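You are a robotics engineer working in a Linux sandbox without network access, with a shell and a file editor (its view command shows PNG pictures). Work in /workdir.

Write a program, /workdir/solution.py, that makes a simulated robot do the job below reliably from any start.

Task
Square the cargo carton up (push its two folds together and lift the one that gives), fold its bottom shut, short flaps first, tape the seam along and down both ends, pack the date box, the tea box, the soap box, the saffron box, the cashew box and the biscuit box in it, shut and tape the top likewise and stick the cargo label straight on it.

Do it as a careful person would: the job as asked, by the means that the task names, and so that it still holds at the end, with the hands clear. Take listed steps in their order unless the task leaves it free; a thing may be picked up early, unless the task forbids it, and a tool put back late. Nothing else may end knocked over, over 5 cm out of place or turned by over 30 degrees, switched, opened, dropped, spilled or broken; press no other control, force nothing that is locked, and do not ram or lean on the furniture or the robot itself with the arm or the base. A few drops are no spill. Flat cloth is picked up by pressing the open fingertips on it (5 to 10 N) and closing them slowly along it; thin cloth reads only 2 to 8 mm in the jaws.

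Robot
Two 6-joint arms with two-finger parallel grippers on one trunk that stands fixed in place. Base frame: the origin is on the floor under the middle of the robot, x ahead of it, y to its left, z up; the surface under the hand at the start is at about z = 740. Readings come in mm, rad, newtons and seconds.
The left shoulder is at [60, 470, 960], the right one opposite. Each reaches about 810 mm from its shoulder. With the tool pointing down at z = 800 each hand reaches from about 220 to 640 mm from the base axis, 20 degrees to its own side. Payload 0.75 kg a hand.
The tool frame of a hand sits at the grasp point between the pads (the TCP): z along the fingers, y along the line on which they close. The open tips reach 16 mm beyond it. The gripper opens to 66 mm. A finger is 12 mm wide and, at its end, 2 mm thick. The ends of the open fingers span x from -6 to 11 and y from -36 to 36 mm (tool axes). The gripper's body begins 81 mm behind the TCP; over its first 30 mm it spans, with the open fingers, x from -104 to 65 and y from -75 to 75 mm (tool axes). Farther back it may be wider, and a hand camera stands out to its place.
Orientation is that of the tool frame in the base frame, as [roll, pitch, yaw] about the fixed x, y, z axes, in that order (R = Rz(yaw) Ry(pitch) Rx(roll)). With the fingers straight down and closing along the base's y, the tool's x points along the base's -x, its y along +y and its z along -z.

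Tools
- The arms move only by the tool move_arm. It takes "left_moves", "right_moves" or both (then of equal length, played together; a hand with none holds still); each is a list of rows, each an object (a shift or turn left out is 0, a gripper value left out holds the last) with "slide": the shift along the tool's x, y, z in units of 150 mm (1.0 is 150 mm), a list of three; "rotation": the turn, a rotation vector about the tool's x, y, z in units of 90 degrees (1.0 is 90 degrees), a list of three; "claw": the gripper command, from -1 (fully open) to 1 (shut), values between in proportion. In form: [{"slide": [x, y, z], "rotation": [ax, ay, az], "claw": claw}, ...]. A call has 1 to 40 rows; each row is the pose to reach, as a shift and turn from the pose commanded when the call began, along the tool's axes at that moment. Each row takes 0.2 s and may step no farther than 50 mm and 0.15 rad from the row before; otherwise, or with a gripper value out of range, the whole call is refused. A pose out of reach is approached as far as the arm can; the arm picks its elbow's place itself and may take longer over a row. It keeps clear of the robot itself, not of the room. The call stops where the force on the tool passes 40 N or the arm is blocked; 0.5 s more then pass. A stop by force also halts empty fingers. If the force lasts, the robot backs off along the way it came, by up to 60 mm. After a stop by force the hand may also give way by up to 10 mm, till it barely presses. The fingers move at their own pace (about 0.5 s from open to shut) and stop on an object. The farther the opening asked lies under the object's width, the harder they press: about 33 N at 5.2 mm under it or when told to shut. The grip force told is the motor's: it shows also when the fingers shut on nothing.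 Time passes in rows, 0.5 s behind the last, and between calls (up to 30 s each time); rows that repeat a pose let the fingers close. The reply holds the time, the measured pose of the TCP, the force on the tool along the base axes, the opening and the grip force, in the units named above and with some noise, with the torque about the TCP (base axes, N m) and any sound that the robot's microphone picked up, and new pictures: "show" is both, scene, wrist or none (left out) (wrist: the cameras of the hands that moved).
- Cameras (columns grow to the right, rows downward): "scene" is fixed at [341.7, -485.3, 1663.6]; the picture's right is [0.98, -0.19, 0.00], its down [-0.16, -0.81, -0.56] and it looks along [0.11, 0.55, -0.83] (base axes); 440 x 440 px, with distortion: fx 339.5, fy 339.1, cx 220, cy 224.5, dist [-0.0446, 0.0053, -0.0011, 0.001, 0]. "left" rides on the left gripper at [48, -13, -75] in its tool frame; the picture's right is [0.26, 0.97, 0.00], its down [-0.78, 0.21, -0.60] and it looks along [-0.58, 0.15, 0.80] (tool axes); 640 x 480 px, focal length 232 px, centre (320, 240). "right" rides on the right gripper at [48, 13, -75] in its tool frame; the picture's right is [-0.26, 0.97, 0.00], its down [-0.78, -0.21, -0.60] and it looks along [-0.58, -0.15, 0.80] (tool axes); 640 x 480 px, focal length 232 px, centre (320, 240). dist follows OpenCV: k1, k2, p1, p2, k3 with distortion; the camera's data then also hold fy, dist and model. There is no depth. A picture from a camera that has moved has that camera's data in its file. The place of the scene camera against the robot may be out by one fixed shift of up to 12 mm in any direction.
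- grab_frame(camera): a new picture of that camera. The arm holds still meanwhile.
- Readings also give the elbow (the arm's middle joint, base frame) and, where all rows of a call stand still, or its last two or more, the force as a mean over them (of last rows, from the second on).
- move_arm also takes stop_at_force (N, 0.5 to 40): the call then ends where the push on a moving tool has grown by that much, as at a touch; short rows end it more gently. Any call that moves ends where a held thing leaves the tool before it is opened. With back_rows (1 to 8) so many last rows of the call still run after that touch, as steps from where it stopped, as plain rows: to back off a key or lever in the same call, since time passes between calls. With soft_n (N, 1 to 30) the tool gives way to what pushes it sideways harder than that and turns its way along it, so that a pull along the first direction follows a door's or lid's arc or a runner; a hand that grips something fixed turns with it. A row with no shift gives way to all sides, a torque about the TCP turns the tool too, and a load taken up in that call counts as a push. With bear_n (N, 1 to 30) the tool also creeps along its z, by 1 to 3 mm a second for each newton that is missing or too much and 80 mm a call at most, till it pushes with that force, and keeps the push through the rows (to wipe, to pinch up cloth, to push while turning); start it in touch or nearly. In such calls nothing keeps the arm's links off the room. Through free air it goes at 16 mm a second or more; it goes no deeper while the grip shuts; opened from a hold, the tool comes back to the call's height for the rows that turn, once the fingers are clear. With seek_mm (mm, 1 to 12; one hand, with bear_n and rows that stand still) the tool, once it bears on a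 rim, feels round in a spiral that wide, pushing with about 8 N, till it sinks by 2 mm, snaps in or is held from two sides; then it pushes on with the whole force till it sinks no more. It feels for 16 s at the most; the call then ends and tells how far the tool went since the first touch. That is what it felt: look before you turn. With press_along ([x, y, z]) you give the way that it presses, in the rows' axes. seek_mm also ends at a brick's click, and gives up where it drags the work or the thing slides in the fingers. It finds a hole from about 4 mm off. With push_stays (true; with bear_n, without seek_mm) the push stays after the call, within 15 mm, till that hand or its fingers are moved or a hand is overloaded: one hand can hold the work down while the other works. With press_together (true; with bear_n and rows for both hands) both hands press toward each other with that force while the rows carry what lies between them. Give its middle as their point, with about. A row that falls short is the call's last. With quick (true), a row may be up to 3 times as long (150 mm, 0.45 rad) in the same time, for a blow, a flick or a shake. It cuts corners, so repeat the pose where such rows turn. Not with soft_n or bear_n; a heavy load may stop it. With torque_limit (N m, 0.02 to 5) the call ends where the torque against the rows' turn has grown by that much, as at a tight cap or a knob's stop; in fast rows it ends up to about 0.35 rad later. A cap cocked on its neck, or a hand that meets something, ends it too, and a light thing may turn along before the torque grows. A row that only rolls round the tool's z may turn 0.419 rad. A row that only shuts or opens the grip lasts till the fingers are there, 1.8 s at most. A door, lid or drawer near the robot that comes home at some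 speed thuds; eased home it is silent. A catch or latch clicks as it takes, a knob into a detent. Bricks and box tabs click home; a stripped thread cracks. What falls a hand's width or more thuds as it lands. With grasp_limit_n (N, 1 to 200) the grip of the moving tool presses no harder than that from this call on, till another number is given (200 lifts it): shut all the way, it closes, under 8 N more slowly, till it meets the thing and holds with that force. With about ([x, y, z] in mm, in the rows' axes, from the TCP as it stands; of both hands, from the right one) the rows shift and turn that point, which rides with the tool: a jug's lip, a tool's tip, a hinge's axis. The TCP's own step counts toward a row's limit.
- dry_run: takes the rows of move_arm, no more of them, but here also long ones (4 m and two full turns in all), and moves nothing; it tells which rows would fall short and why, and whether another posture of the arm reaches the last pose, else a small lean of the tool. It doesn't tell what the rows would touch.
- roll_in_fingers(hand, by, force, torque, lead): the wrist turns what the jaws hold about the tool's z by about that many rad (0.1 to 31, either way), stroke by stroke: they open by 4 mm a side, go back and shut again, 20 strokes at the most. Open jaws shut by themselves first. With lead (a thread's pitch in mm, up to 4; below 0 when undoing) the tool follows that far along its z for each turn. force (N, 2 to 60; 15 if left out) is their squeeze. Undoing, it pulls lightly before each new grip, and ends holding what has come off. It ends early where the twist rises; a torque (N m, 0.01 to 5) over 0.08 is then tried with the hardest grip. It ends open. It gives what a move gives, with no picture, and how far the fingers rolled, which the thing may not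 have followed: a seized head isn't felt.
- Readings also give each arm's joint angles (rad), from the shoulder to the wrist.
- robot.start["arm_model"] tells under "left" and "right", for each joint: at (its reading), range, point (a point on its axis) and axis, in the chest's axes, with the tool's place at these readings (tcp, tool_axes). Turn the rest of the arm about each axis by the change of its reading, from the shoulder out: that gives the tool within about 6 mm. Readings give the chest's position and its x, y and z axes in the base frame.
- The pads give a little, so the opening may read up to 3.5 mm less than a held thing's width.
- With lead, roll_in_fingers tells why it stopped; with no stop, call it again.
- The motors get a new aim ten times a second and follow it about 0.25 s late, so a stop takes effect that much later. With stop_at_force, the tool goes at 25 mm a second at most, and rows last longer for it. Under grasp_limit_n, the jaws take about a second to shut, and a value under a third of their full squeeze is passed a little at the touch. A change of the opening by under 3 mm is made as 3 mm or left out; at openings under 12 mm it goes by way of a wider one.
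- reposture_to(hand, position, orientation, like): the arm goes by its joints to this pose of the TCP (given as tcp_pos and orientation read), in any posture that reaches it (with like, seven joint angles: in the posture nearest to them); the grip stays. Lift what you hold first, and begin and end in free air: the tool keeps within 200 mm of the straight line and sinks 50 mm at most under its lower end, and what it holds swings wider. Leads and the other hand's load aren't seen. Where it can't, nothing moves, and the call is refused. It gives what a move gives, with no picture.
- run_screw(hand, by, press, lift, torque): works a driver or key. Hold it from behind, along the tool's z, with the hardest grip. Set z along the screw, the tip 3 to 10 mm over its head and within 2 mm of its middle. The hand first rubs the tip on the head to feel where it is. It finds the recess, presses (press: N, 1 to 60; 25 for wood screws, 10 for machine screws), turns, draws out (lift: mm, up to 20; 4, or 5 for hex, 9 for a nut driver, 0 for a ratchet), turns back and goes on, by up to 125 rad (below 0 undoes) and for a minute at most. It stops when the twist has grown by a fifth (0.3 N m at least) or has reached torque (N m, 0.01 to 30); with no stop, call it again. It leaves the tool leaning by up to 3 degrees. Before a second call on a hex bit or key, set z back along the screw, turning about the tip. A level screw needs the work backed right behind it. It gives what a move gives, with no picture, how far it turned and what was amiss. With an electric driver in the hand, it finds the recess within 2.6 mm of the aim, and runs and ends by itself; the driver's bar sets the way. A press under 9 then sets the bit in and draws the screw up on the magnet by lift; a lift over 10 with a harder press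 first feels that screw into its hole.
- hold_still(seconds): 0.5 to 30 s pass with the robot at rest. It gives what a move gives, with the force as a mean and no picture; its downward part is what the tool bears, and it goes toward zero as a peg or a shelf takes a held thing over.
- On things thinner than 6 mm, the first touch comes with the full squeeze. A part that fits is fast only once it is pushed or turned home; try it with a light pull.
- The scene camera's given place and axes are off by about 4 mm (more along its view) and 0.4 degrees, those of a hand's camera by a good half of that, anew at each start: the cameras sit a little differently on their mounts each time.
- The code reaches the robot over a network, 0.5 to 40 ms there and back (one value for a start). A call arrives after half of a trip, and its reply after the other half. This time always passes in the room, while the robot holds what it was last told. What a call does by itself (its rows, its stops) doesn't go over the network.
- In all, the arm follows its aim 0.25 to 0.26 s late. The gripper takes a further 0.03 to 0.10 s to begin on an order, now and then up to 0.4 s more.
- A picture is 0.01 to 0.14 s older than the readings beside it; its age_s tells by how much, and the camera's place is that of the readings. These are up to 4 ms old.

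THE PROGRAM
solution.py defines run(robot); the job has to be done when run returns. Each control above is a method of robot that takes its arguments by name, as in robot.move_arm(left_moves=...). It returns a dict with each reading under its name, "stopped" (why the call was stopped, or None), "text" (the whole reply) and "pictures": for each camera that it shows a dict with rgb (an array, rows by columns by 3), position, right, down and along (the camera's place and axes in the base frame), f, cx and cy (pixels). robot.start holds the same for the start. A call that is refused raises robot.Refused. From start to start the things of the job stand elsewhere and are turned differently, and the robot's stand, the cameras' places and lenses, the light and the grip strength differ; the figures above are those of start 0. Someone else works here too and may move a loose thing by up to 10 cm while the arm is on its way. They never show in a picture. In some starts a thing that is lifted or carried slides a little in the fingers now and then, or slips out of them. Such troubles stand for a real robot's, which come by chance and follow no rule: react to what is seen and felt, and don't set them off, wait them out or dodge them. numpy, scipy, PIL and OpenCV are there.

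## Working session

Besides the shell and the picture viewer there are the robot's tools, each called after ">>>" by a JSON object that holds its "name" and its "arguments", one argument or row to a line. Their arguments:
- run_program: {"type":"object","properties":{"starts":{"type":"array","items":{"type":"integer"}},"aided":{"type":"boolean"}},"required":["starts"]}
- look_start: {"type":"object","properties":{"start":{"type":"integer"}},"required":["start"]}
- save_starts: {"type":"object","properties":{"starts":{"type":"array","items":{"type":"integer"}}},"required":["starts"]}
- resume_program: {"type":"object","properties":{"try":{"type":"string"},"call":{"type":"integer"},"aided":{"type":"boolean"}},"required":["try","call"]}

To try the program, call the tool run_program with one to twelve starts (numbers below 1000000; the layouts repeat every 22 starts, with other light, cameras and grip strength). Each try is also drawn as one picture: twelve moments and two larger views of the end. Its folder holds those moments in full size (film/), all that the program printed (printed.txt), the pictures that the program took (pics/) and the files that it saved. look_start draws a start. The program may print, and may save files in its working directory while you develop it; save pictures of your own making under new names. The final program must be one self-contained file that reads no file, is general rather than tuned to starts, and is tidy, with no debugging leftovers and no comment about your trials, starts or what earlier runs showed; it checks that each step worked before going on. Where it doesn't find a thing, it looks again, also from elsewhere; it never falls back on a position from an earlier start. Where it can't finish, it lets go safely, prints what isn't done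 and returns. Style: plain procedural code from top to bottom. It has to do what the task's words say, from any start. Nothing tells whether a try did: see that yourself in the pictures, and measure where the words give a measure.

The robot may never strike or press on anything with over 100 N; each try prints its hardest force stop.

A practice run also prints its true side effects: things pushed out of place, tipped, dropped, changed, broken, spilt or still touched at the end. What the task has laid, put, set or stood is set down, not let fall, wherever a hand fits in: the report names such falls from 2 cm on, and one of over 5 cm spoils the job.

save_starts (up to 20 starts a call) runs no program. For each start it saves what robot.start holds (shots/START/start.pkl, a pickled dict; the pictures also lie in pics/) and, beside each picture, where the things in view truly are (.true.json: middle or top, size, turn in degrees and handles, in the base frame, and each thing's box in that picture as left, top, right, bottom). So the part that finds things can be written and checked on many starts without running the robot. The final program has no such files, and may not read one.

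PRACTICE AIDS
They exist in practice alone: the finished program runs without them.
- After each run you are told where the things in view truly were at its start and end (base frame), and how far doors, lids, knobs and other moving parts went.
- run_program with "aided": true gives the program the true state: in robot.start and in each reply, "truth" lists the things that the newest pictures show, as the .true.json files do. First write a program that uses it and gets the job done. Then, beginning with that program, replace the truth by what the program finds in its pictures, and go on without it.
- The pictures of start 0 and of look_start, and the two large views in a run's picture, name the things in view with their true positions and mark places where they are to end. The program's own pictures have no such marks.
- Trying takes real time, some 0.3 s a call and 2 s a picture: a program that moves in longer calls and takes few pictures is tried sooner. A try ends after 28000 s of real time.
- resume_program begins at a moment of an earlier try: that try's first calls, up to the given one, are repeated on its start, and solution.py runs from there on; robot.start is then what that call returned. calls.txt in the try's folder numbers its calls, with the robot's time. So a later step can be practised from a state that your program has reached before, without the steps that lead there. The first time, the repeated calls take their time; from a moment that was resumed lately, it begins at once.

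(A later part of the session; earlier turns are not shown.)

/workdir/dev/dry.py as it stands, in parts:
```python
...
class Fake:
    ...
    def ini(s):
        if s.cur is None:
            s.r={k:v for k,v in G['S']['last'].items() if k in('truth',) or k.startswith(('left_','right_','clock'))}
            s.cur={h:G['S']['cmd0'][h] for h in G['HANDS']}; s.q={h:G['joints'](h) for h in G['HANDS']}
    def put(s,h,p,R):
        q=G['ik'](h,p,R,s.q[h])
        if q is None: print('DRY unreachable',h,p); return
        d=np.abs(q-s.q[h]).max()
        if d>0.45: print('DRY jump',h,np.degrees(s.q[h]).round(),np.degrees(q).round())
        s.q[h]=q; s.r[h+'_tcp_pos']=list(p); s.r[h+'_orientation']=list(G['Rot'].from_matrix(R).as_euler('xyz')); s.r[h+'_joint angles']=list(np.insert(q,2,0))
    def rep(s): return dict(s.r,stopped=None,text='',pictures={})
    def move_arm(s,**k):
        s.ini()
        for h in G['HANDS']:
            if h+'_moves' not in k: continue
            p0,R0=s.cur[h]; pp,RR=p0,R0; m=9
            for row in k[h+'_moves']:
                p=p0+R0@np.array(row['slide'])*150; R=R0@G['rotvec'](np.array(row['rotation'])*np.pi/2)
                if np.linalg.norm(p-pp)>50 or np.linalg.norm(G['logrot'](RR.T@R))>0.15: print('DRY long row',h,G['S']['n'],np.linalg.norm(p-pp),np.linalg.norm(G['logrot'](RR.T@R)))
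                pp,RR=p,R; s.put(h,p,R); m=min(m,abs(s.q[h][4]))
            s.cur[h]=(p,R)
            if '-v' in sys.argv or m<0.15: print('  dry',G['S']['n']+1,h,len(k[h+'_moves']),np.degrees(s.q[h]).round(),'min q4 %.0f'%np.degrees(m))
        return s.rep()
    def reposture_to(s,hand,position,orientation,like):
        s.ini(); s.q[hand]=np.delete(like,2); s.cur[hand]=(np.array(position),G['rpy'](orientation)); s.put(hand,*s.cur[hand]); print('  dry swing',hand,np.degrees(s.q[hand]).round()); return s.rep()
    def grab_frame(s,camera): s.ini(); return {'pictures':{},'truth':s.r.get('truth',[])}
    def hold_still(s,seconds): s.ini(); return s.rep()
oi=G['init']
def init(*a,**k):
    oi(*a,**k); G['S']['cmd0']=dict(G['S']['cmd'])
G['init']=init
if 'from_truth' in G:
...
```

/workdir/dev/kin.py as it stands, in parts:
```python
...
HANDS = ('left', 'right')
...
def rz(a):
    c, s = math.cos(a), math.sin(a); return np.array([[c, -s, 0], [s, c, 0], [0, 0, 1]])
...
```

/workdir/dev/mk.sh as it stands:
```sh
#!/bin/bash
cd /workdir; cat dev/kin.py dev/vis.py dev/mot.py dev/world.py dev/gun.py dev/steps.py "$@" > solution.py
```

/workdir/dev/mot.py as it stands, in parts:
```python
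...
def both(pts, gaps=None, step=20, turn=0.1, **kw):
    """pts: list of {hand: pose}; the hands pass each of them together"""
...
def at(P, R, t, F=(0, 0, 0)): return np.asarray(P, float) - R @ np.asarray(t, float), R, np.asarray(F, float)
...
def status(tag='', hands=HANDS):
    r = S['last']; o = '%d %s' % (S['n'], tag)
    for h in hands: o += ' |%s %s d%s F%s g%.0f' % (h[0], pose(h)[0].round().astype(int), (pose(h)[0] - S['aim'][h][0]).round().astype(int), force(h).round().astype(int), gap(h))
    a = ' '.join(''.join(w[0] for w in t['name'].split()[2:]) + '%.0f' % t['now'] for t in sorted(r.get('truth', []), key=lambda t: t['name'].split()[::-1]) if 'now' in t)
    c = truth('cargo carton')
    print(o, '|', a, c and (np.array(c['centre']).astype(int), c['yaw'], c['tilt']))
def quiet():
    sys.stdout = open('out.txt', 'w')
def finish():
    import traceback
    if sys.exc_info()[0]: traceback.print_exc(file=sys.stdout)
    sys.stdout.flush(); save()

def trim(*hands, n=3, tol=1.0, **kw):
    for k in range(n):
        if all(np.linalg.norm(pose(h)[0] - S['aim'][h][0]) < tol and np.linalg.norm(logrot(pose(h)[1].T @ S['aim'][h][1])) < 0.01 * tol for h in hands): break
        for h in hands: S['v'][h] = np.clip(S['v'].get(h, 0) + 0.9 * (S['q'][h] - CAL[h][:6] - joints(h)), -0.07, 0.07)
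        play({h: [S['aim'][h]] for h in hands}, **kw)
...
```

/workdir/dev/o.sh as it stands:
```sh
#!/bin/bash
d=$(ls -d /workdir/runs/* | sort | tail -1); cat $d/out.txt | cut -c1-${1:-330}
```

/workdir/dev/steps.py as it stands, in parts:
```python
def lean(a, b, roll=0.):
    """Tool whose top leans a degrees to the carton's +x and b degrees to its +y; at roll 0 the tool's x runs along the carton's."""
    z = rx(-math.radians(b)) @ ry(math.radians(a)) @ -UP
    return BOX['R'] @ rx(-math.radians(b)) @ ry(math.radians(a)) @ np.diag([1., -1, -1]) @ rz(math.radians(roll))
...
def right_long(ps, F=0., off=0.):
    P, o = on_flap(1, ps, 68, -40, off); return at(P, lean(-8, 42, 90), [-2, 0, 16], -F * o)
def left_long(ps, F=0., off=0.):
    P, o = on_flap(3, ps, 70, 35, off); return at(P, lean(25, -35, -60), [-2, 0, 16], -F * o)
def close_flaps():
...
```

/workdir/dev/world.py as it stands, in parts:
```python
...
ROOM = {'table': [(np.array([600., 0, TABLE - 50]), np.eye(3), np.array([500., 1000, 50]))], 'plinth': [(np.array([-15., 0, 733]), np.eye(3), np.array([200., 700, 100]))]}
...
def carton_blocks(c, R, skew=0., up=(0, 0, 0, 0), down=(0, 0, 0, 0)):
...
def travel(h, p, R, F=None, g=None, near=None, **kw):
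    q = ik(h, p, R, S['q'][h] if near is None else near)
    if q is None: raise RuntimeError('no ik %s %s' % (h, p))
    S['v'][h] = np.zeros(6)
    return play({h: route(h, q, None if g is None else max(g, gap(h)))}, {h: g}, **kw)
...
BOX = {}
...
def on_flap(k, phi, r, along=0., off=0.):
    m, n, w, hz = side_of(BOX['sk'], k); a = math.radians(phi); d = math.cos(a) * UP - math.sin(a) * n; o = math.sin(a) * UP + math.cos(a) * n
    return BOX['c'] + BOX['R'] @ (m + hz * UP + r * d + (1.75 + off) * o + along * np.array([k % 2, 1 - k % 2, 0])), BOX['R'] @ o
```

View /workdir/v.png

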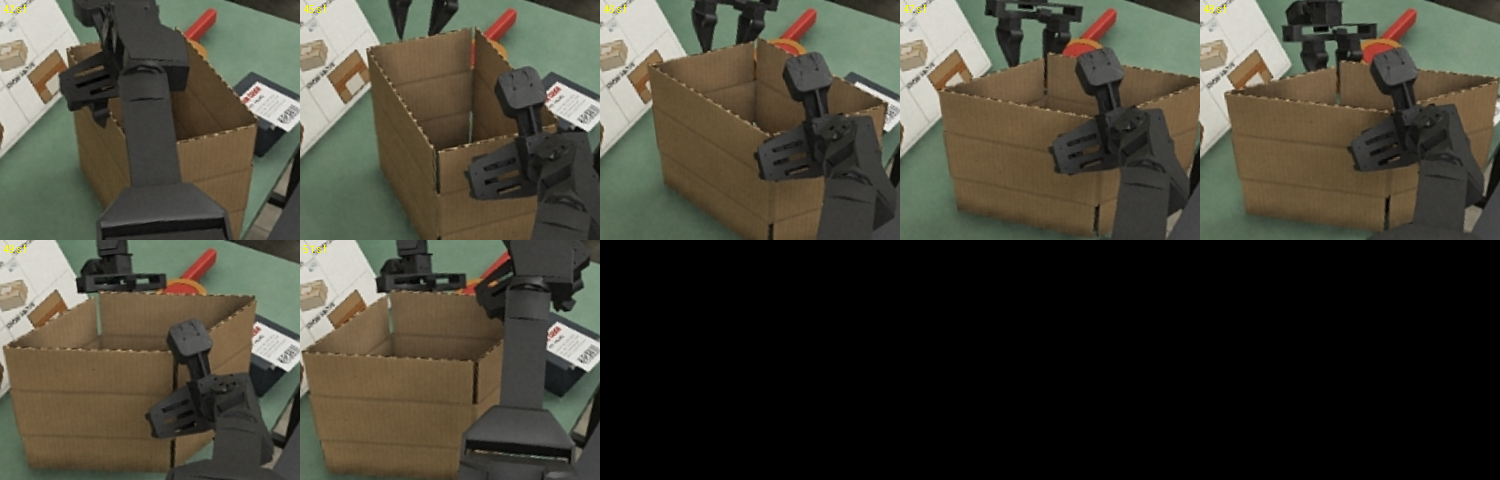

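```bash
cd /workdir; cat runs/031*/out.txt | cut -c1-250; cat runs/030*/out.txt | head -4 | cut -c1-250; cat runs/033*/out.txt | cut -c1-250 | head -12;  cat runs/025*/out.txt | cut -c1-250; cat dev/e24.py
```

```text
[array([361.3, 108.2, 876. ]), array([277. ,  -3.6, 876. ]), array([ 365.1, -135.2,  876. ]), array([449.4, -23.4, 876. ])]
44  |l [365 148 997] d[ 0  0 -1] F[-2  1 -1] g0 |r [ 360 -175  998] d[0 0 0] F[ 2  0 -2] g0 | bbf0 fbf0 lbf0 rbf0 bw98 lw82 rw82 (array([277,  -4, 876]), -89.0, 90)
45 0 |l [364 127 996] d[ 1  4 -2] F[-3  2 -1] g0 |r [ 362 -152 1004] d[-1 -2  7] F[-3 -2  0] g0 | bbf0 fbf0 lbf0 rbf0 bw98 lw82 rw82 (array([277,  -4, 876]), -89.0, 90)
46 10 |l [367 119 994] d[ 5  8 -3] F[-4  4  1] g0 |r [ 366 -143 1004] d[ 2 -4  7] F[-3 -4  0] g0 | bbf0 fbf0 lbf6 rbf8 bw98 lw82 rw82 (array([277,  -3, 876]), -89.0, 90)
47 20 |l [370 111 992] d[ 9 11 -3] F[-3  6  1] g0 |r [ 370 -134 1002] d[ 4 -6  7] F[-3 -7  0] g0 | bbf0 fbf0 lbf13 rbf15 bw98 lw82 rw82 (array([277,  -3, 876]), -89.0, 90)
48 35 |l [371  99 985] d[12 13 -2] F[-3  9  2] g0 |r [ 372 -120  996] d[ 4 -7  9] F[-4 -8  2] g0 | bbf-2 fbf-1 lbf26 rbf28 bw98 lw82 rw82 (array([277,  -4, 876]), -89.0, 90)
49 50 |l [370  86 977] d[13 13  1] F[-1  8  3] g0 |r [ 374 -106  986] d[ 5 -6 10] F[-3 -8  2] g0 | bbf-4 fbf-4 lbf41 rbf42 bw97 lw83 rw83 (array([277,  -5, 876]), -88.0, 90)
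50 70 |l [373  73 964] d[17 12  7] F[-1  8  9] g0 |r [377 -94 970] d[ 7 -6 13] F[-4 -8  5] g0 | bbf-6 fbf-5 lbf61 rbf63 bw95 lw85 rw85 (array([280, -10, 876]), -88.0, 90)
51 90 |l [374  64 948] d[19  8 13] F[ 1  6 10] g0 |r [378 -81 954] d[ 7  2 19] F[ 0 -3  5] g0 | bbf-1 fbf-2 lbf83 rbf82 bw92 lw88 rw88 (array([279, -16, 876]), -89.0, 90)
52  |l [366 114 993] d[ 3 -3 -5] F[ 4 -3  0] g0 |r [ 365 -138 1004] d[1 6 6] F[3 3 0] g0 | bbf-1 fbf-2 lbf42 rbf41 bw93 lw87 rw87 (array([269, -17, 876]), -88.0, 90)
37  |l [ 440   22 1021] d[3 0 1] F[-6  5 -3] g2 |r [ 400 -191  988] d[ -1  -2 -10] F[0 0 0] g0 | bbf-3 fbf0 lbf0 rbf-0 bw97 lw83 rw83 (array([281,  -5, 899]), -88.0, 84)
38  |l [443  16 994] d[ 1 -5  9] F[2 0 3] g2 |r [ 400 -191  988] d[ -1  -2 -10] F[1 0 0] g0 | bbf0 fbf0 lbf0 rbf-0 bw98 lw82 rw82 (array([276,  -8, 887]), -89.0, 89)
39  |l [443  17 990] d[ 1 -4  5] F[ 2 -2  2] g36 |r [ 400 -191  988] d[ -1  -2 -10] F[1 0 0] g0 | bbf0 fbf0 lbf0 rbf0 bw98 lw82 rw82 (array([277,  -4, 876]), -89.0, 90)
40  |l [ 441   31 1030] d[ 0 -4  3] F[-6  6 -3] g36 |r [ 400 -191  988] d[ -1  -2 -10] F[1 0 0] g0 | bbf0 fbf0 lbf0 rbf0 bw98 lw82 rw82 (array([277,  -4, 876]), -89.0, 90)
carton [359.7 -17.4 876. ] 92.0 2.3
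carton [408.6  39.5 876. ] -211.0 2.3
71  |l [ 422  135 1027] d[ -2   3 -17] F[ 0 -1 -2] g36 |r [ 398 -299 1047] d[-2  1 -3] F[1 1 0] g0 | bbf0 fbf-1 lbf78 rbf78 bw92 lw88 rw88 (array([361, -33, 876]), -31.0, 90)
77 30 |l [ 440   90 1001] d[28 27  1] F[ 8 16 10] g66 |r [368 -23 983] d[ -7  -6 -15] F[-13 -20   4] g0 | bbf13 fbf12 lbf78 rbf78 bw90 lw90 rw90 (array([375, -19, 876]), -33.0, 90)
15.325220039280026
78 f !! stopped in row 7 (left hand): the arm was blocked (hand on something outside); the commanded pose is now the measured one []
78 60 |l [ 444  113 1002] d[0 0 0] F[-2  7 -1] g66 |r [382 -19 967] d[0 0 0] F[ 0 -1  0] g0 | bbf9 fbf6 lbf78 rbf78 bw90 lw90 rw90 (array([395, -10, 876]), -25.0, 90)
37.03700657920086
79 f !! stopped in row 19 (left hand): the arm was blocked (hand on something outside); the commanded pose is now the measured one []
79 90 |l [424 129 984] d[0 0 0] F[-1  5 -1] g66 |r [411 -31 945] d[0 0 0] F[ 0 -1  0] g0 | bbf6 fbf2 lbf78 rbf78 bw91 lw89 rw89 (array([396,  -8, 876]), -18.0, 90)
77.31776021510078
80  |l [423 128 984] d[-1 -1  0] F[-2  3 -1] g66 |r [ 388  -66 1013] d[-3  4 -2] F[3 4 1] g0 | bbf2 fbf2 lbf78 rbf78 bw92 lw88 rw88 (array([395, -12, 876]), -17.0, 90)
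10  |l [371 241 763] d[ -4   3 -11] F[ 2  1 -4] g0 |r [401 -51 925] d[ 6 -9  3] F[-3 -8 11] g0 | lbf-0 rbf-0 btf0 ftf0 ltf0 bw97 lw83 (array([384, 103, 742]), -85.0, 0)
11  |l [380 177 766] d[-1 16 -7] F[-4  9  3] g0 |r [ 406 -116  925] d[ 6 -2  2] F[ 3 -2  9] g0 | lbf-0 rbf-0 btf0 ftf0 ltf0 bw99 lw81 (array([391,  44, 742]), -86.0, 0)
12  |l [365 362 947] d[-1 -6 -7] F[ 4 -1 -1] g0 |r [ 406 -117  925] d[ 5 -2  2] F[ 2 -1 10] g0 | bbf0 lbf-0 rbf-0 btf0 bw99 lw81 (array([391,  44, 742]), -86.0, 0)
13 100 |l [365 362 947] d[-2 -6 -7] F[ 3  0 -1] g0 |r [403 -74 927] d[ 6 -4  6] F[-1 -3  9] g0 | bbf0 lbf-0 rbf-0 btf0 ftf0 bw85 lw95 (array([391,  44, 742]), -86.0, 0)
14 120 |l [364 363 947] d[-2 -5 -7] F[3 0 1] g0 |r [394 -11 910] d[1 3 9] F[0 1 9] g0 | bbf0 fbf0 rbf-0 btf0 ftf0 rtf-0 bw63 (array([391,  44, 742]), -86.0, 0)
15 135 |l [364 363 947] d[-2 -5 -7] F[2 0 0] g0 |r [400  15 879] d[ 9 -6  5] F[ 0 -7  8] g0 | bbf0 rbf-0 btf0 ftf0 rtf-0 bw45 rw135 (array([390,  26, 742]), -86.0, 0)
16 148 |l [364 363 947] d[-2 -5 -7] F[ 2 -1 -1] g0 |r [409  44 879] d[20 -2 34] F[ -5 -12  24] g0 | bbf0 rbf-0 btf0 ftf0 rtf-0 bw45 rw135 (array([391,  55, 742]), -87.0, 0)
17  |l [364 363 947] d[-3 -5 -7] F[2 0 1] g0 |r [ 399 -127  927] d[ -2   2 -10] F[3 2 0] g0 | bbf0 rbf-0 btf0 ftf0 bw95 lw85 (array([386,  20, 742]), -86.0, 0)
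18  |l [363 363 947] d[-3 -5 -7] F[ 1  0 -1] g0 |r [ 401 -189  986] d[  0   0 -12] F[ 2  2 -1] g0 | bbf0 rbf-0 btf0 ltf0 bw95 lw85 (array([386,  20, 742]), -86.0, 0)
19  |l [363 363 947] d[-3 -5 -7] F[ 1  0 -1] g0 |r [ 400 -190  986] d[ -1  -1 -12] F[ 2  1 -2] g0 | bbf0 rbf-0 btf0 rtf-0 bw95 lw85 rw85 (array([386,  20, 742]), -86.0, 0)
def run(robot):
    init(robot,('031',52)); quiet()
    try:
        BOX.update(c=np.array([356,-18.5,876.]),up=[42,0,42,0]); from_truth(rz(1.57))
        K={'left':0,'right':2}
        def fp(h,phi,F=0,off=0):
            P,o=on_flap(K[h],phi,70,0,off); return at(P,BOX['R']@tilted(180-90*K[h],np.interp(phi,[40,140],[25,17]),180),[4,0,16],-F*o)
        def ang():
            r=grab('scene'); return [t['now'] for t in r['truth'] if 'bottom' in t['name']]
        def wait(s):
            for i in range(s//30):
                r=S['last']=robot.hold_still(seconds=30); note(r,'wait')
        for h in HANDS: travel(h,*fp(h,42,off=25),g=0)
        trim('left','right',n=2); back=35
        for top,hold in ((78,30),(78,30),(78,60),(78,120),(78,240)):
            both([{h:fp(h,phi,6) for h in HANDS} for phi in np.linspace(back+10,top,5)],step=10)
            t=time.time(); wait(hold); t=time.time()-t
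            a=ang(); back=top*0.4
            both([{h:fp(h,phi,0,4) for h in HANDS} for phi in np.linspace(top,back,4)[1:]],step=20,turn=0.14)
            print(top,hold,round(t),a,ang())
        wait(120); print('later',ang())
        both([{h:(S['aim'][h][0]+[0,-40*SIDE[h],90],S['aim'][h][1]) for h in HANDS}])
        K={'left':3,'right':1}
        def fo(h,phi,F=0,off=0):
            P,o=on_flap(K[h],phi,72,0,-3.5-off); return at(P,tilted(90*SIDE[h],40,0),[-2,0,16],F*o)
        for h in HANDS:
            p,R,F=fo(h,0,0,22); travel(h,p+[0,0,40],R,g=0)
        both([{h:fo(h,0,0,22) for h in HANDS}]); trim('left','right',n=2,show='both',tag='f'); status()
        a=0
        for b in (-30,-60,-90,-115):
            both([{h:fo(h,phi,min(-phi/6,7)) for h in HANDS} for phi in np.linspace(a,b,4)],step=6,show='scene',tag='f'); status(str(b)); a=b
        both([{h:fo(h,phi,0,4) for h in HANDS} for phi in np.linspace(-115,-30,6)],step=10,show='both',tag='f'); status('back')
    finally: finish()
```

```bash
cd /workdir; cat runs/047*/calls.txt | tail -16 | cut -c1-150; cat > dev/e27.py <<'E'
def run(robot):
    init(robot,('047',42)); quiet()
    try:
        BOX.update(c=np.array([388,-39.6,876.]),R=rz(math.radians(147)),sk=math.radians(9.2),up=[0,0,0,0]); ROOM['carton']=carton_blocks(BOX['c'],BOX['R'],BOX['sk'])
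        def tip(h,d):
            P,o=on_flap(0 if h=='left' else 2,0,64,0,-d)
            return at(P,rz(-BOX['sk'])@(lean(46,0) if h=='left' else lean(-25,24)),[-2,0,16] if h=='left' else [8,0,16])
        for h in HANDS: travel(h,*tip(h,-20),g=0)
        trim('left','right',n=3,show='both',tag='f'); status()
        for d in range(-6,31,3):
            both([{h:tip(h,d) for h in HANDS}],step=6,show='both',tag='f'); status(str(d))
    finally: finish()
E
dev/mk.sh dev/e27.py; python3 dev/dry.py 18 -v | cut -c1-200 | grep -v '^[0-9]' | head -4
```

```text
36 78.8 s move_arm
37 80.8 s move_arm
38 82.5 s move_arm
39 84.8 s move_arm
40 86.4 s move_arm
41 87.7 s move_arm
42 87.7 s grab_frame
43 92.1 s move_arm
44 94.9 s move_arm
45 95.7 s move_arm
46 97.9 s move_arm
47 99.2 s move_arm
48 101.4 s move_arm
49 103.6 s move_arm
50 108.2 s move_arm
51 108.2 s grab_frame
  dry 43 left 18 [ 72.  -0. 114. -39.  31.  64.] min q4 31
  dry 44 right 11 [28. 34. 58. 30. 75. 58.] min q4 63
  dry 45 left 3 [ 71.   2. 112. -37.  31.  62.] min q4 31
  dry 45 right 3 [29. 33. 60. 30. 73. 59.] min q4 73
```

>>> {"name": "resume_program", "arguments": {
  "try": "047_start18",
  "call": 42,
  "aided": true
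}}

```text
start 18: the program ran to its end; ended at 108 s after 18 calls; force stops 0; side effects: parcel left bottom is still touched; parcel right bottom is still touched; picture: runs/048_start18/film.png
truly, at the start (base frame, mm): cargo carton middle [383.0, 102.0, 742.0], turned -86.0 degrees; date box middle [331.0, 334.0, 758.0], turned 96.0 degrees; cargo carton inside top [339.0, 99.0, 828.0], turned -86.0 degrees; tea box middle [611.0, 442.0, 760.0], turned 66.0 degrees; soap box middle [308.0, 450.0, 755.0], turned -153.0 degrees; saffron box middle [509.0, 342.0, 751.0], turned -74.0 degrees; cashew box middle [619.0, 307.0, 759.0], turned 99.0 degrees; biscuit box middle [452.0, 475.0, 757.0], turned -20.0 degrees; cargo label middle [292.0, -286.0, 815.0], turned -101.0 degrees; cargo carton back bottom flap middle [300.0, -74.0, 752.0], turned to 0.0 degrees (shut 90.0, open 0.0); cargo carton back wall middle [394.0, -68.0, 752.0], turned to 178.0 degrees (shut 90.0, open 0.0); cargo carton front bottom flap middle [289.0, 96.0, 742.0], turned to 0.0 degrees (shut 90.0, open 0.0); cargo carton left bottom flap middle [291.0, 131.0, 749.0], turned to 0.0 degrees (shut 90.0, open 0.0); cargo carton left wall middle [381.0, 137.0, 749.0], turned to 2.0 degrees (shut 90.0, open 0.0); cargo carton back top flap middle [488.0, -62.0, 752.0], turned to 0.0 degrees (shut 90.0, open 0.0); cargo carton front top flap middle [477.0, 108.0, 742.0], turned to 0.0 degrees (shut 90.0, open 0.0)
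truly, at the end (base frame, mm): cargo carton middle [323.0, -125.0, 876.0], turned -2.0 degrees; date box middle [331.0, 334.0, 758.0], turned 96.0 degrees; cargo carton inside top [326.0, -38.0, 921.0], turned -2.0 degrees; tea box middle [611.0, 442.0, 760.0], turned 66.0 degrees; soap box middle [308.0, 450.0, 755.0], turned -153.0 degrees; saffron box middle [509.0, 342.0, 751.0], turned -74.0 degrees; cashew box middle [619.0, 307.0, 759.0], turned 99.0 degrees; biscuit box middle [452.0, 475.0, 757.0], turned -20.0 degrees; cargo label middle [290.0, -285.0, 815.0], turned -99.0 degrees; cargo carton right bottom flap middle [497.0, -62.0, 966.0], turned to 3.4 degrees (shut 90.0, open 0.0); cargo carton left bottom flap middle [258.0, -53.0, 966.0], turned to 3.9 degrees (shut 90.0, open 0.0); cargo carton right wall middle [499.0, -63.0, 876.0], turned to 52.6 degrees (shut 90.0, open 0.0); cargo carton back bottom flap middle [431.0, 10.0, 970.0], turned to -0.5 degrees (shut 90.0, open 0.0); cargo carton left wall middle [256.0, -52.0, 876.0], turned to 52.6 degrees (shut 90.0, open 0.0); cargo carton front bottom flap middle [323.0, -125.0, 970.0], turned to -0.5 degrees (shut 90.0, open 0.0); cargo carton back wall middle [431.0, 10.0, 876.0], turned to 127.4 degrees (shut 90.0, open 0.0)
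truly, parts that move: cargo carton back bottom flap turns from 90 (shut) to 0 (open) degrees: 0 at the start, -3.1 to 0 on the way, -0.5 at the end; cargo carton back wall turns from 90 (shut) to 0 (open) degrees: 178 at the start, 97.1 to 178 on the way, 127.4 at the end; cargo carton front bottom flap turns from 90 (shut) to 0 (open) degrees: 0 at the start, -0.5 to 0 on the way, -0.5 at the end; cargo carton left bottom flap turns from 90 (shut) to 0 (open) degrees: 0 at the start, 0 to 4.2 on the way, 3.9 at the end; cargo carton left wall turns from 90 (shut) to 0 (open) degrees: 2 at the start, 2 to 82.9 on the way, 52.6 at the end; cargo carton back top flap turns from 90 (shut) to 0 (open) degrees: 0 at the start, 0 to 0 on the way, 0 at the end; cargo carton front top flap turns from 90 (shut) to 0 (open) degrees: 0 at the start, 0 to 0 on the way, 0 at the end; cargo carton right bottom flap turns from 90 (shut) to 0 (open) degrees: -0 at the start, -0 to 3.5 on the way, 3.4 at the end
```

```bash
cd /workdir; dev/o.sh 260
```

```text
47  |l [261  51 995] d[ 0  1 -2] F[-1  1  0] g0 |r [ 514 -134  996] d[ 0  0 -1] F[ 0 -1 -1] g0 | bbf-0 fbf0 lbf0 rbf0 bw99 lw81 rw81 (array([ 330, -104,  876]), -33.0, 90)
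48 -6 |l [270  43 993] d[-1  2 -3] F[1 2 1] g0 |r [ 505 -124  987] d[  1   0 -10] F[6 3 0] g0 | bbf-0 fbf0 lbf0 rbf0 bw99 lw81 rw81 (array([ 330, -104,  876]), -33.0, 90)
49 -3 |l [271  42 991] d[-2  3 -5] F[-2  2  0] g0 |r [ 503 -122  988] d[ 2  0 -9] F[6 3 0] g0 | bbf-0 fbf0 lbf0 rbf0 bw99 lw81 rw81 (array([ 330, -104,  876]), -33.0, 90)
50 0 |l [274  40 992] d[-1  3 -5] F[-2  4 -1] g0 |r [ 501 -120  988] d[ 3  0 -9] F[6 3 1] g0 | bbf-0 fbf0 lbf0 rbf0 bw99 lw81 rw81 (array([ 331, -105,  876]), -32.0, 90)
51 3 |l [274  37 992] d[-3  2 -4] F[-2  3 -2] g0 |r [ 501 -121  989] d[ 5 -3 -8] F[8 2 1] g0 | bbf-0 fbf0 lbf2 rbf0 bw99 lw81 rw81 (array([ 332, -106,  876]), -32.0, 90)
52 6 |l [277  35 991] d[-3  2 -5] F[-3  4  0] g0 |r [ 500 -121  988] d[ 6 -5 -9] F[7 3 1] g0 | bbf-0 fbf0 lbf3 rbf2 bw99 lw81 rw81 (array([ 333, -108,  876]), -31.0, 90)
53 9 |l [278  32 992] d[-4  2 -5] F[-3  5  0] g0 |r [ 499 -121  988] d[ 7 -7 -9] F[7 2 0] g0 | bbf-0 fbf0 lbf4 rbf3 bw102 lw78 rw78 (array([ 331, -113,  876]), -29.0, 90)
54 12 |l [281  31 991] d[-3  2 -5] F[-2  4  0] g0 |r [ 496 -117  988] d[ 6 -5 -9] F[6 2 1] g0 | bbf-0 fbf0 lbf4 rbf4 bw107 lw73 rw73 (array([ 326, -126,  876]), -21.0, 90)
55 15 |l [283  28 993] d[-3  1 -4] F[-2  3  0] g0 |r [ 494 -115  989] d[ 6 -5 -8] F[6 3 1] g0 | bbf-0 fbf0 lbf4 rbf4 rtf-0 bw112 lw68 rw68 (array([ 323, -129,  876]), -17.0, 90)
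56 18 |l [285  26 992] d[-4  1 -4] F[-2  3 -2] g0 |r [ 491 -112  988] d[ 5 -4 -9] F[6 2 1] g0 | bbf-0 fbf0 lbf4 rbf4 rtf-0 bw116 lw64 rw64 (array([ 323, -124,  876]), -13.0, 90)
57 21 |l [288  24 992] d[-3  1 -5] F[-2  4  0] g0 |r [ 489 -111  988] d[ 6 -5 -9] F[6 2 0] g0 | bbf-0 fbf-0 lbf4 rbf3 rtf-0 bw119 lw61 rw61 (array([ 322, -126,  876]), -10.0, 90)
58 24 |l [290  22 992] d[-3  2 -4] F[-3  4 -2] g0 |r [ 487 -108  988] d[ 6 -4 -8] F[7 2 0] g0 | bbf-0 fbf-0 lbf4 rbf3 rtf-0 bw122 lw58 rw58 (array([ 323, -125,  876]), -7.0, 90)
59 27 |l [292  20 992] d[-3  2 -4] F[-3  4  0] g0 |r [ 484 -105  989] d[ 6 -4 -8] F[7 3 0] g0 | bbf-0 fbf-0 lbf4 rbf3 rtf-0 bw125 lw55 rw55 (array([ 323, -124,  876]), -4.0, 90)
60 30 |l [294  18 992] d[-3  1 -4] F[-3  4  0] g0 |r [ 482 -104  989] d[ 6 -5 -8] F[5 2 0] g0 | bbf-0 fbf-0 lbf4 rbf3 bw127 lw53 rw53 (array([ 323, -125,  876]), -2.0, 90)
```

```bash
cd /workdir; cat > dev/e27.py <<'E'
def run(robot):
    init(robot,('047',42)); quiet()
    try:
        BOX.update(c=np.array([388,-39.6,876.]),R=rz(math.radians(147)),sk=math.radians(9.2),up=[0,0,0,0]); ROOM['carton']=carton_blocks(BOX['c'],BOX['R'],BOX['sk'])
        def tip(h,d,z=0):
            P,o=on_flap(0 if h=='left' else 2,0,64,0,-d)
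            return at(P+[0,0,z],rz(-BOX['sk'])@(lean(-4,-25,90) if h=='left' else lean(4,22,-90)),[2,-33,12])
        for h in HANDS: travel(h,*tip(h,-20,45),g=66)
        both([{h:tip(h,-20) for h in HANDS}])
        trim('left','right',n=3,show='both',tag='f'); status()
        for d in range(-3,43,5):
            both([{h:tip(h,d) for h in HANDS}],step=6,show='both',tag='f'); status(str(d))
    finally: finish()
E
sed -i 's/lean(-8, 42, 90)/lean(-8, 42, -90)/; s/lean(25, -35, -60)/lean(25, -35, 55)/' dev/steps.py
dev/mk.sh dev/e27.py; python3 dev/dry.py 18 -v | cut -c1-200 | grep -v '^[0-9]' | head -4
```

```text
  dry 43 left 16 [ 51.  29.  55.  32.  94. -77.] min q4 77
  dry 44 right 8 [44. 26. 60. -5. 69. -4.] min q4 63
  dry 45 left 3 [ 51.  29.  64.  31.  86. -81.] min q4 86
  dry 45 right 3 [44. 26. 68. -5. 61. -4.] min q4 61
```

>>> {"name": "resume_program", "arguments": {
  "try": "047_start18",
  "call": 42,
  "aided": true
}}

```text
start 18: the program ran to its end; ended at 106 s after 16 calls; force stops 0; side effects: parcel left bottom is still touched; parcel right bottom is still touched; picture: runs/049_start18/film.png
truly, at the start (base frame, mm): cargo carton middle [383.0, 102.0, 742.0], turned -86.0 degrees; date box middle [331.0, 334.0, 758.0], turned 96.0 degrees; cargo carton inside top [339.0, 99.0, 828.0], turned -86.0 degrees; tea box middle [611.0, 442.0, 760.0], turned 66.0 degrees; soap box middle [308.0, 450.0, 755.0], turned -153.0 degrees; saffron box middle [509.0, 342.0, 751.0], turned -74.0 degrees; cashew box middle [619.0, 307.0, 759.0], turned 99.0 degrees; biscuit box middle [452.0, 475.0, 757.0], turned -20.0 degrees; cargo label middle [292.0, -286.0, 815.0], turned -101.0 degrees; cargo carton back bottom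 flap middle [300.0, -74.0, 752.0], turned to 0.0 degrees (shut 90.0, open 0.0); cargo carton back wall middle [394.0, -68.0, 752.0], turned to 178.0 degrees (shut 90.0, open 0.0); cargo carton front bottom flap middle [289.0, 96.0, 742.0], turned to 0.0 degrees (shut 90.0, open 0.0); cargo carton left bottom flap middle [291.0, 131.0, 749.0], turned to 0.0 degrees (shut 90.0, open 0.0); cargo carton left wall middle [381.0, 137.0, 749.0], turned to 2.0 degrees (shut 90.0, open 0.0); cargo carton back top flap middle [488.0, -62.0, 752.0], turned to 0.0 degrees (shut 90.0, open 0.0); cargo carton front top flap middle [477.0, 108.0, 742.0], turned to 0.0 degrees (shut 90.0, open 0.0)
truly, at the end (base frame, mm): cargo carton middle [348.0, -123.0, 876.0], turned -34.0 degrees; date box middle [331.0, 334.0, 758.0], turned 96.0 degrees; cargo carton inside top [397.0, -51.0, 921.0], turned -34.0 degrees; tea box middle [611.0, 442.0, 760.0], turned 66.0 degrees; soap box middle [308.0, 450.0, 755.0], turned -153.0 degrees; saffron box middle [509.0, 342.0, 751.0], turned -74.0 degrees; cashew box middle [619.0, 307.0, 759.0], turned 99.0 degrees; biscuit box middle [452.0, 475.0, 757.0], turned -20.0 degrees; cargo label middle [290.0, -285.0, 815.0], turned -99.0 degrees; cargo carton right bottom flap middle [508.0, -128.0, 966.0], turned to 2.4 degrees (shut 90.0, open 0.0); cargo carton left bottom flap middle [310.0, 5.0, 966.0], turned to 4.4 degrees (shut 90.0, open 0.0); cargo carton back bottom flap middle [469.0, 2.0, 970.0], turned to -0.5 degrees (shut 90.0, open 0.0); cargo carton front bottom flap middle [348.0, -123.0, 970.0], turned to 0.0 degrees (shut 90.0, open 0.0); cargo carton right wall middle [510.0, -129.0, 876.0], turned to 79.6 degrees (shut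 90.0, open 0.0); cargo carton left wall middle [308.0, 7.0, 876.0], turned to 79.6 degrees (shut 90.0, open 0.0); cargo carton back wall middle [469.0, 2.0, 876.0], turned to 100.4 degrees (shut 90.0, open 0.0)
truly, parts that move: cargo carton back bottom flap turns from 90 (shut) to 0 (open) degrees: 0 at the start, -0.5 to 0 on the way, -0.5 at the end; cargo carton back wall turns from 90 (shut) to 0 (open) degrees: 178 at the start, 99.2 to 178 on the way, 100.4 at the end; cargo carton front bottom flap turns from 90 (shut) to 0 (open) degrees: 0 at the start, 0 to 0 on the way, 0 at the end; cargo carton left bottom flap turns from 90 (shut) to 0 (open) degrees: 0 at the start, 0 to 6.3 on the way, 4.4 at the end; cargo carton left wall turns from 90 (shut) to 0 (open) degrees: 2 at the start, 2 to 80.8 on the way, 79.6 at the end; cargo carton back top flap turns from 90 (shut) to 0 (open) degrees: 0 at the start, 0 to 0 on the way, 0 at the end; cargo carton front top flap turns from 90 (shut) to 0 (open) degrees: 0 at the start, 0 to 0 on the way, 0 at the end; cargo carton right bottom flap turns from 90 (shut) to 0 (open) degrees: 0 at the start, 0 to 4.7 on the way, 2.4 at the end
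```

```bash
cd /workdir; dev/o.sh 260
```

```text
48  |l [296  21 995] d[ 0  0 -2] F[ 4 -4  1] g66 |r [ 479 -101  993] d[-1 -2 -3] F[-3 -5 -2] g66 | bbf-0 fbf0 lbf0 rbf0 bw99 lw81 rw81 (array([ 330, -104,  876]), -33.0, 90)
49 -3 |l [ 304   10 1004] d[-5  1  8] F[-4  5 -2] g66 |r [467 -88 993] d[-1  0 -3] F[-1 -1  0] g66 | bbf-0 fbf0 lbf0 rbf0 bw99 lw81 rw81 (array([ 330, -104,  876]), -33.0, 90)
50 2 |l [ 307    7 1004] d[-5  1  8] F[-4  6 -1] g66 |r [465 -86 993] d[ 2 -1 -3] F[ 2 -1  0] g66 | bbf-0 fbf0 lbf2 rbf0 bw99 lw81 rw81 (array([ 331, -105,  876]), -33.0, 90)
51 7 |l [ 310    3 1004] d[-7  1  8] F[-4  4 -2] g66 |r [465 -83 992] d[ 5 -2 -4] F[4 0 1] g66 | bbf-0 fbf0 lbf4 rbf3 bw99 lw81 rw81 (array([ 331, -105,  877]), -32.0, 90)
52 12 |l [ 312    0 1004] d[-8  1  8] F[-7  8 -2] g66 |r [464 -83 992] d[ 8 -5 -4] F[6 1 2] g66 | bbf-0 fbf0 lbf6 rbf5 bw100 lw80 rw80 (array([ 331, -106,  877]), -32.0, 90)
53 17 |l [ 316   -3 1004] d[-8  2  8] F[-9 12 -2] g66 |r [467 -87 992] d[ 15 -13  -5] F[ 6 -5  0] g66 | bbf-0 fbf0 lbf6 rbf4 bw100 lw80 rw80 (array([ 334, -109,  877]), -32.0, 90)
54 22 |l [ 320   -5 1004] d[-7  3  8] F[-10  13  -3] g66 |r [471 -92 992] d[ 23 -21  -5] F[ 6 -6  2] g66 | bbf-0 fbf0 lbf6 rbf4 bw100 lw80 rw80 (array([ 338, -112,  877]), -33.0, 90)
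55 27 |l [ 324   -8 1004] d[-7  3  8] F[-12  16  -3] g66 |r [475 -96 992] d[ 30 -28  -5] F[ 9 -8  2] g66 | bbf-0 fbf0 lbf6 rbf4 bw100 lw80 rw80 (array([ 341, -116,  877]), -33.0, 90)
56 32 |l [ 328  -10 1004] d[-7  4  7] F[-13  20  -4] g66 |r [ 479 -101  992] d[ 37 -36  -5] F[ 12 -11   2] g66 | bbf-0 fbf0 lbf5 rbf3 bw100 lw80 rw80 (array([ 344, -119,  876]), -34.0, 90)
57 37 |l [ 332  -13 1004] d[-6  4  8] F[-14  22  -4] g66 |r [ 482 -105  992] d[ 45 -44  -5] F[ 13 -14   3] g66 | bbf-0 fbf0 lbf5 rbf3 bw100 lw80 rw80 (array([ 347, -122,  876]), -34.0, 90)
58 f !! stopped in row 1 (left hand): the arm was blocked (hand on the other arm); the commanded pose is now the measured one []
58 42 |l [ 332  -15 1000] d[0 0 0] F[ 3 -5  3] g66 |r [ 483 -109  992] d[0 0 0] F[-2 -4 -2] g66 | bbf-0 fbf0 lbf4 rbf2 bw100 lw80 rw80 (array([ 348, -123,  876]), -34.0, 90)
```

```bash
cd /workdir; python3 - <<'E'
s=open('/workdir/dev/dry.py').read()
a=s.index('    def move_arm'); b=s.index('    def reposture_to')
s=s[:a]+'''    def move_arm(s,**k):
        s.ini(); hs=[h for h in G['HANDS'] if h+'_moves' in k]; st={h:s.cur[h] for h in hs}; m={h:9 for h in hs}; arms=999; room={h:(999,'') for h in hs}; far={h:0 for h in hs}
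        for i in range(len(k[hs[0]+'_moves'])):
            for h in hs:
                row=k[h+'_moves'][i]; p0,R0=st[h]; pp,RR=s.cur[h]
                p=p0+R0@np.array(row['slide'])*150; R=R0@G['rotvec'](np.array(row['rotation'])*np.pi/2)
                if np.linalg.norm(p-pp)>50 or np.linalg.norm(G['logrot'](RR.T@R))>0.15: print('DRY long row',h,G['S']['n'],np.linalg.norm(p-pp),np.linalg.norm(G['logrot'](RR.T@R)))
                s.put(h,p,R); m[h]=min(m[h],abs(s.q[h][4])); s.cur[h]=(p,R); far[h]=max(far[h],np.linalg.norm(p-R[:,2]*G['HAND']-G['SHOULDER'][h]))
                if 'claw' in row: s.r[h+'_finger_gap']=(1-row['claw'])*33
            B={h:G['balls'](h,s.q[h]+G['CAL'][h][:6],s.r[h+'_finger_gap']) for h in G['HANDS']}
            for h in G['HELD']:
                p,R=G['fk'](h,s.q[h]+G['CAL'][h][:6]); B[h]=(np.vstack([B[h][0],p+G['HELD'][h][:,:3]@R.T]),np.r_[B[h][1],G['HELD'][h][:,3]])
            (P,r),(Q,t)=B.values(); arms=min(arms,(np.linalg.norm(P[:,None]-Q,axis=2)-r[:,None]-t).min())
            for h in hs:
                ix=np.r_[0:11,25:33]
                for n,bl in G['ROOM'].items(): room[h]=min(room[h],((G['distances'](B[h][0][ix],bl).min(1)-B[h][1][ix]).min(),n))
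        for h in hs:
            if '-v' in sys.argv or m[h]<0.15 or arms<15: print('  dry',G['S']['n']+1,h[0],len(k[h+'_moves']),np.degrees(s.q[h]).round().astype(int),'q4 %.0f far %.0f arms %.0f body %.0f %s'%(np.degrees(m[h]),far[h],arms,*room[h]))
        return s.rep()
'''+s[b:]
open('/workdir/dev/dry.py','w').write(s)
E
sed -i "s/lean(-4,-25,90) if h=='left' else lean(4,22,-90)),\[2,-33,12\]/lean(30,-15,90) if h=='left' else lean(-22,20,-90)),[2,-18,16]/; s/g=66/g=36/" dev/e27.py
dev/mk.sh dev/e27.py; python3 dev/dry.py 18 -v | cut -c1-200 | grep -v '^[0-9]' | sed -n '1,4p;$p'
```

```text
  dry 43 l 14 [ 60   2  94   9  49 -66] q4 49 far 528 arms 270 body 89 carton
  dry 44 r 9 [ 31  35  45  24  86 -20] q4 65 far 580 arms 202 body 85 carton
  dry 45 l 3 [ 60   4 101  10  41 -67] q4 41 far 445 arms 202 body 62 carton
  dry 45 r 3 [ 31  34  56  25  77 -24] q4 77 far 573 arms 202 body 44 carton
  dry 55 r 1 [ 38  30  63  24  72 -19] q4 72 far 546 arms 81 body 34 carton
```

>>> {"name": "resume_program", "arguments": {
  "try": "047_start18",
  "call": 42,
  "aided": true
}}

```text
start 18: the program ran to its end; ended at 105 s after 16 calls; force stops 0; side effects: parcel left bottom is still touched; parcel right bottom is still touched; picture: runs/050_start18/film.png
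truly, at the start (base frame, mm): cargo carton middle [383.0, 102.0, 742.0], turned -86.0 degrees; date box middle [331.0, 334.0, 758.0], turned 96.0 degrees; cargo carton inside top [339.0, 99.0, 828.0], turned -86.0 degrees; tea box middle [611.0, 442.0, 760.0], turned 66.0 degrees; soap box middle [308.0, 450.0, 755.0], turned -153.0 degrees; saffron box middle [509.0, 342.0, 751.0], turned -74.0 degrees; cashew box middle [619.0, 307.0, 759.0], turned 99.0 degrees; biscuit box middle [452.0, 475.0, 757.0], turned -20.0 degrees; cargo label middle [292.0, -286.0, 815.0], turned -101.0 degrees; cargo carton back bottom flap middle [300.0, -74.0, 752.0], turned to 0.0 degrees (shut 90.0, open 0.0); cargo carton back wall middle [394.0, -68.0, 752.0], turned to 178.0 degrees (shut 90.0, open 0.0); cargo carton front bottom flap middle [289.0, 96.0, 742.0], turned to 0.0 degrees (shut 90.0, open 0.0); cargo carton left bottom flap middle [291.0, 131.0, 749.0], turned to 0.0 degrees (shut 90.0, open 0.0); cargo carton left wall middle [381.0, 137.0, 749.0], turned to 2.0 degrees (shut 90.0, open 0.0); cargo carton back top flap middle [488.0, -62.0, 752.0], turned to 0.0 degrees (shut 90.0, open 0.0); cargo carton front top flap middle [477.0, 108.0, 742.0], turned to 0.0 degrees (shut 90.0, open 0.0)
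truly, at the end (base frame, mm): cargo carton middle [336.0, -118.0, 877.0], turned -30.0 degrees; date box middle [331.0, 334.0, 758.0], turned 96.0 degrees; cargo carton inside top [380.0, -43.0, 921.0], turned -30.0 degrees; tea box middle [611.0, 442.0, 760.0], turned 66.0 degrees; soap box middle [308.0, 450.0, 755.0], turned -153.0 degrees; saffron box middle [509.0, 342.0, 751.0], turned -74.0 degrees; cashew box middle [619.0, 307.0, 759.0], turned 99.0 degrees; biscuit box middle [452.0, 475.0, 757.0], turned -20.0 degrees; cargo label middle [290.0, -285.0, 815.0], turned -99.0 degrees; cargo carton left bottom flap middle [300.0, -2.0, 964.0], turned to 18.6 degrees (shut 90.0, open 0.0); cargo carton right bottom flap middle [490.0, -106.0, 965.0], turned to 19.5 degrees (shut 90.0, open 0.0); cargo carton back bottom flap middle [455.0, 11.0, 971.0], turned to -2.3 degrees (shut 90.0, open 0.0); cargo carton front bottom flap middle [335.0, -120.0, 971.0], turned to -2.1 degrees (shut 90.0, open 0.0); cargo carton left wall middle [290.0, 7.0, 876.0], turned to 77.0 degrees (shut 90.0, open 0.0); cargo carton right wall middle [500.0, -116.0, 877.0], turned to 77.0 degrees (shut 90.0, open 0.0); cargo carton back wall middle [454.0, 9.0, 877.0], turned to 103.0 degrees (shut 90.0, open 0.0)
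truly, parts that move: cargo carton back bottom flap turns from 90 (shut) to 0 (open) degrees: 0 at the start, -2.3 to 0 on the way, -2.3 at the end; cargo carton back wall turns from 90 (shut) to 0 (open) degrees: 178 at the start, 99.2 to 178 on the way, 103 at the end; cargo carton front bottom flap turns from 90 (shut) to 0 (open) degrees: 0 at the start, -2.1 to 0 on the way, -2.1 at the end; cargo carton left bottom flap turns from 90 (shut) to 0 (open) degrees: 0 at the start, 0 to 18.6 on the way, 18.6 at the end; cargo carton left wall turns from 90 (shut) to 0 (open) degrees: 2 at the start, 2 to 80.8 on the way, 77 at the end; cargo carton back top flap turns from 90 (shut) to 0 (open) degrees: 0 at the start, 0 to 0 on the way, 0 at the end; cargo carton front top flap turns from 90 (shut) to 0 (open) degrees: 0 at the start, 0 to 0 on the way, 0 at the end; cargo carton right bottom flap turns from 90 (shut) to 0 (open) degrees: 0 at the start, -0.7 to 19.5 on the way, 19.5 at the end
```

```bash
cd /workdir; dev/o.sh 260
```

```text
48  |l [ 278   40 1006] d[-1  1 -3] F[-1  2  0] g36 |r [ 495 -117 1011] d[1 1 3] F[6 2 1] g36 | bbf-0 fbf0 lbf0 rbf-1 bw99 lw81 rw81 (array([ 330, -104,  876]), -33.0, 90)
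49 -3 |l [ 289   31 1004] d[-1  3 -5] F[-3  4 -2] g36 |r [ 483 -107 1010] d[ 1 -1  3] F[6 3 1] g36 | bbf-0 fbf0 lbf0 rbf-1 bw99 lw81 rw81 (array([ 330, -104,  876]), -33.0, 90)
50 2 |l [ 292   27 1004] d[-2  3 -5] F[-3  3  0] g36 |r [ 480 -104 1011] d[ 2 -1  4] F[6 4 2] g36 | bbf-0 fbf0 lbf1 rbf-0 bw99 lw81 rw81 (array([ 331, -105,  876]), -33.0, 90)
51 7 |l [ 295   24 1004] d[-3  2 -6] F[-4  4  0] g37 |r [ 480 -103 1012] d[ 5 -4  4] F[6 4 1] g36 | bbf-0 fbf0 lbf3 rbf2 bw99 lw81 rw81 (array([ 332, -106,  876]), -32.0, 90)
52 12 |l [ 298   20 1004] d[-4  2 -6] F[-4  4  0] g37 |r [ 478 -102 1011] d[ 7 -6  4] F[8 2 1] g36 | bbf-0 fbf0 lbf6 rbf5 bw100 lw80 rw80 (array([ 332, -107,  876]), -32.0, 90)
53 17 |l [ 300   16 1003] d[-6  2 -6] F[-5  6  0] g37 |r [ 477 -102 1011] d[10 -9  3] F[7 2 2] g36 | bbf-0 fbf0 lbf8 rbf7 bw102 lw78 rw78 (array([ 332, -108,  876]), -32.0, 90)
54 22 |l [ 302   12 1003] d[-8  1 -7] F[-6  6 -1] g37 |r [ 476 -100 1011] d[ 13 -11   3] F[8 1 1] g36 | bbf-0 fbf0 lbf10 rbf10 bw102 lw78 rw78 (array([ 332, -109,  876]), -31.0, 90)
55 27 |l [ 304    8 1003] d[-9  0 -7] F[-6  6 -1] g37 |r [ 476 -101 1010] d[ 16 -15   2] F[9 1 1] g37 | bbf-0 fbf-0 lbf11 rbf12 bw102 lw78 rw78 (array([ 333, -112,  876]), -31.0, 90)
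56 32 |l [ 306    4 1002] d[-11  -1  -7] F[-7  6  0] g37 |r [ 475 -101 1010] d[ 19 -18   2] F[10  1  1] g37 | bbf-1 fbf-1 lbf14 rbf14 bw103 lw77 rw77 (array([ 334, -114,  876]), -31.0, 90)
57 37 |l [ 308    0 1002] d[-13  -1  -8] F[-8  7 -1] g37 |r [ 474 -101 1009] d[ 22 -21   2] F[11  0  0] g37 | bbf-1 fbf-2 lbf16 rbf16 bw103 lw77 rw77 (array([ 334, -116,  876]), -31.0, 90)
58 42 |l [ 310   -5 1001] d[-15  -2  -8] F[-9  7 -2] g37 |r [ 473  -98 1009] d[ 24 -22   2] F[11  0  1] g37 | bbf-2 fbf-2 lbf19 rbf20 bw103 lw77 rw77 (array([ 336, -118,  877]), -30.0, 90)
```

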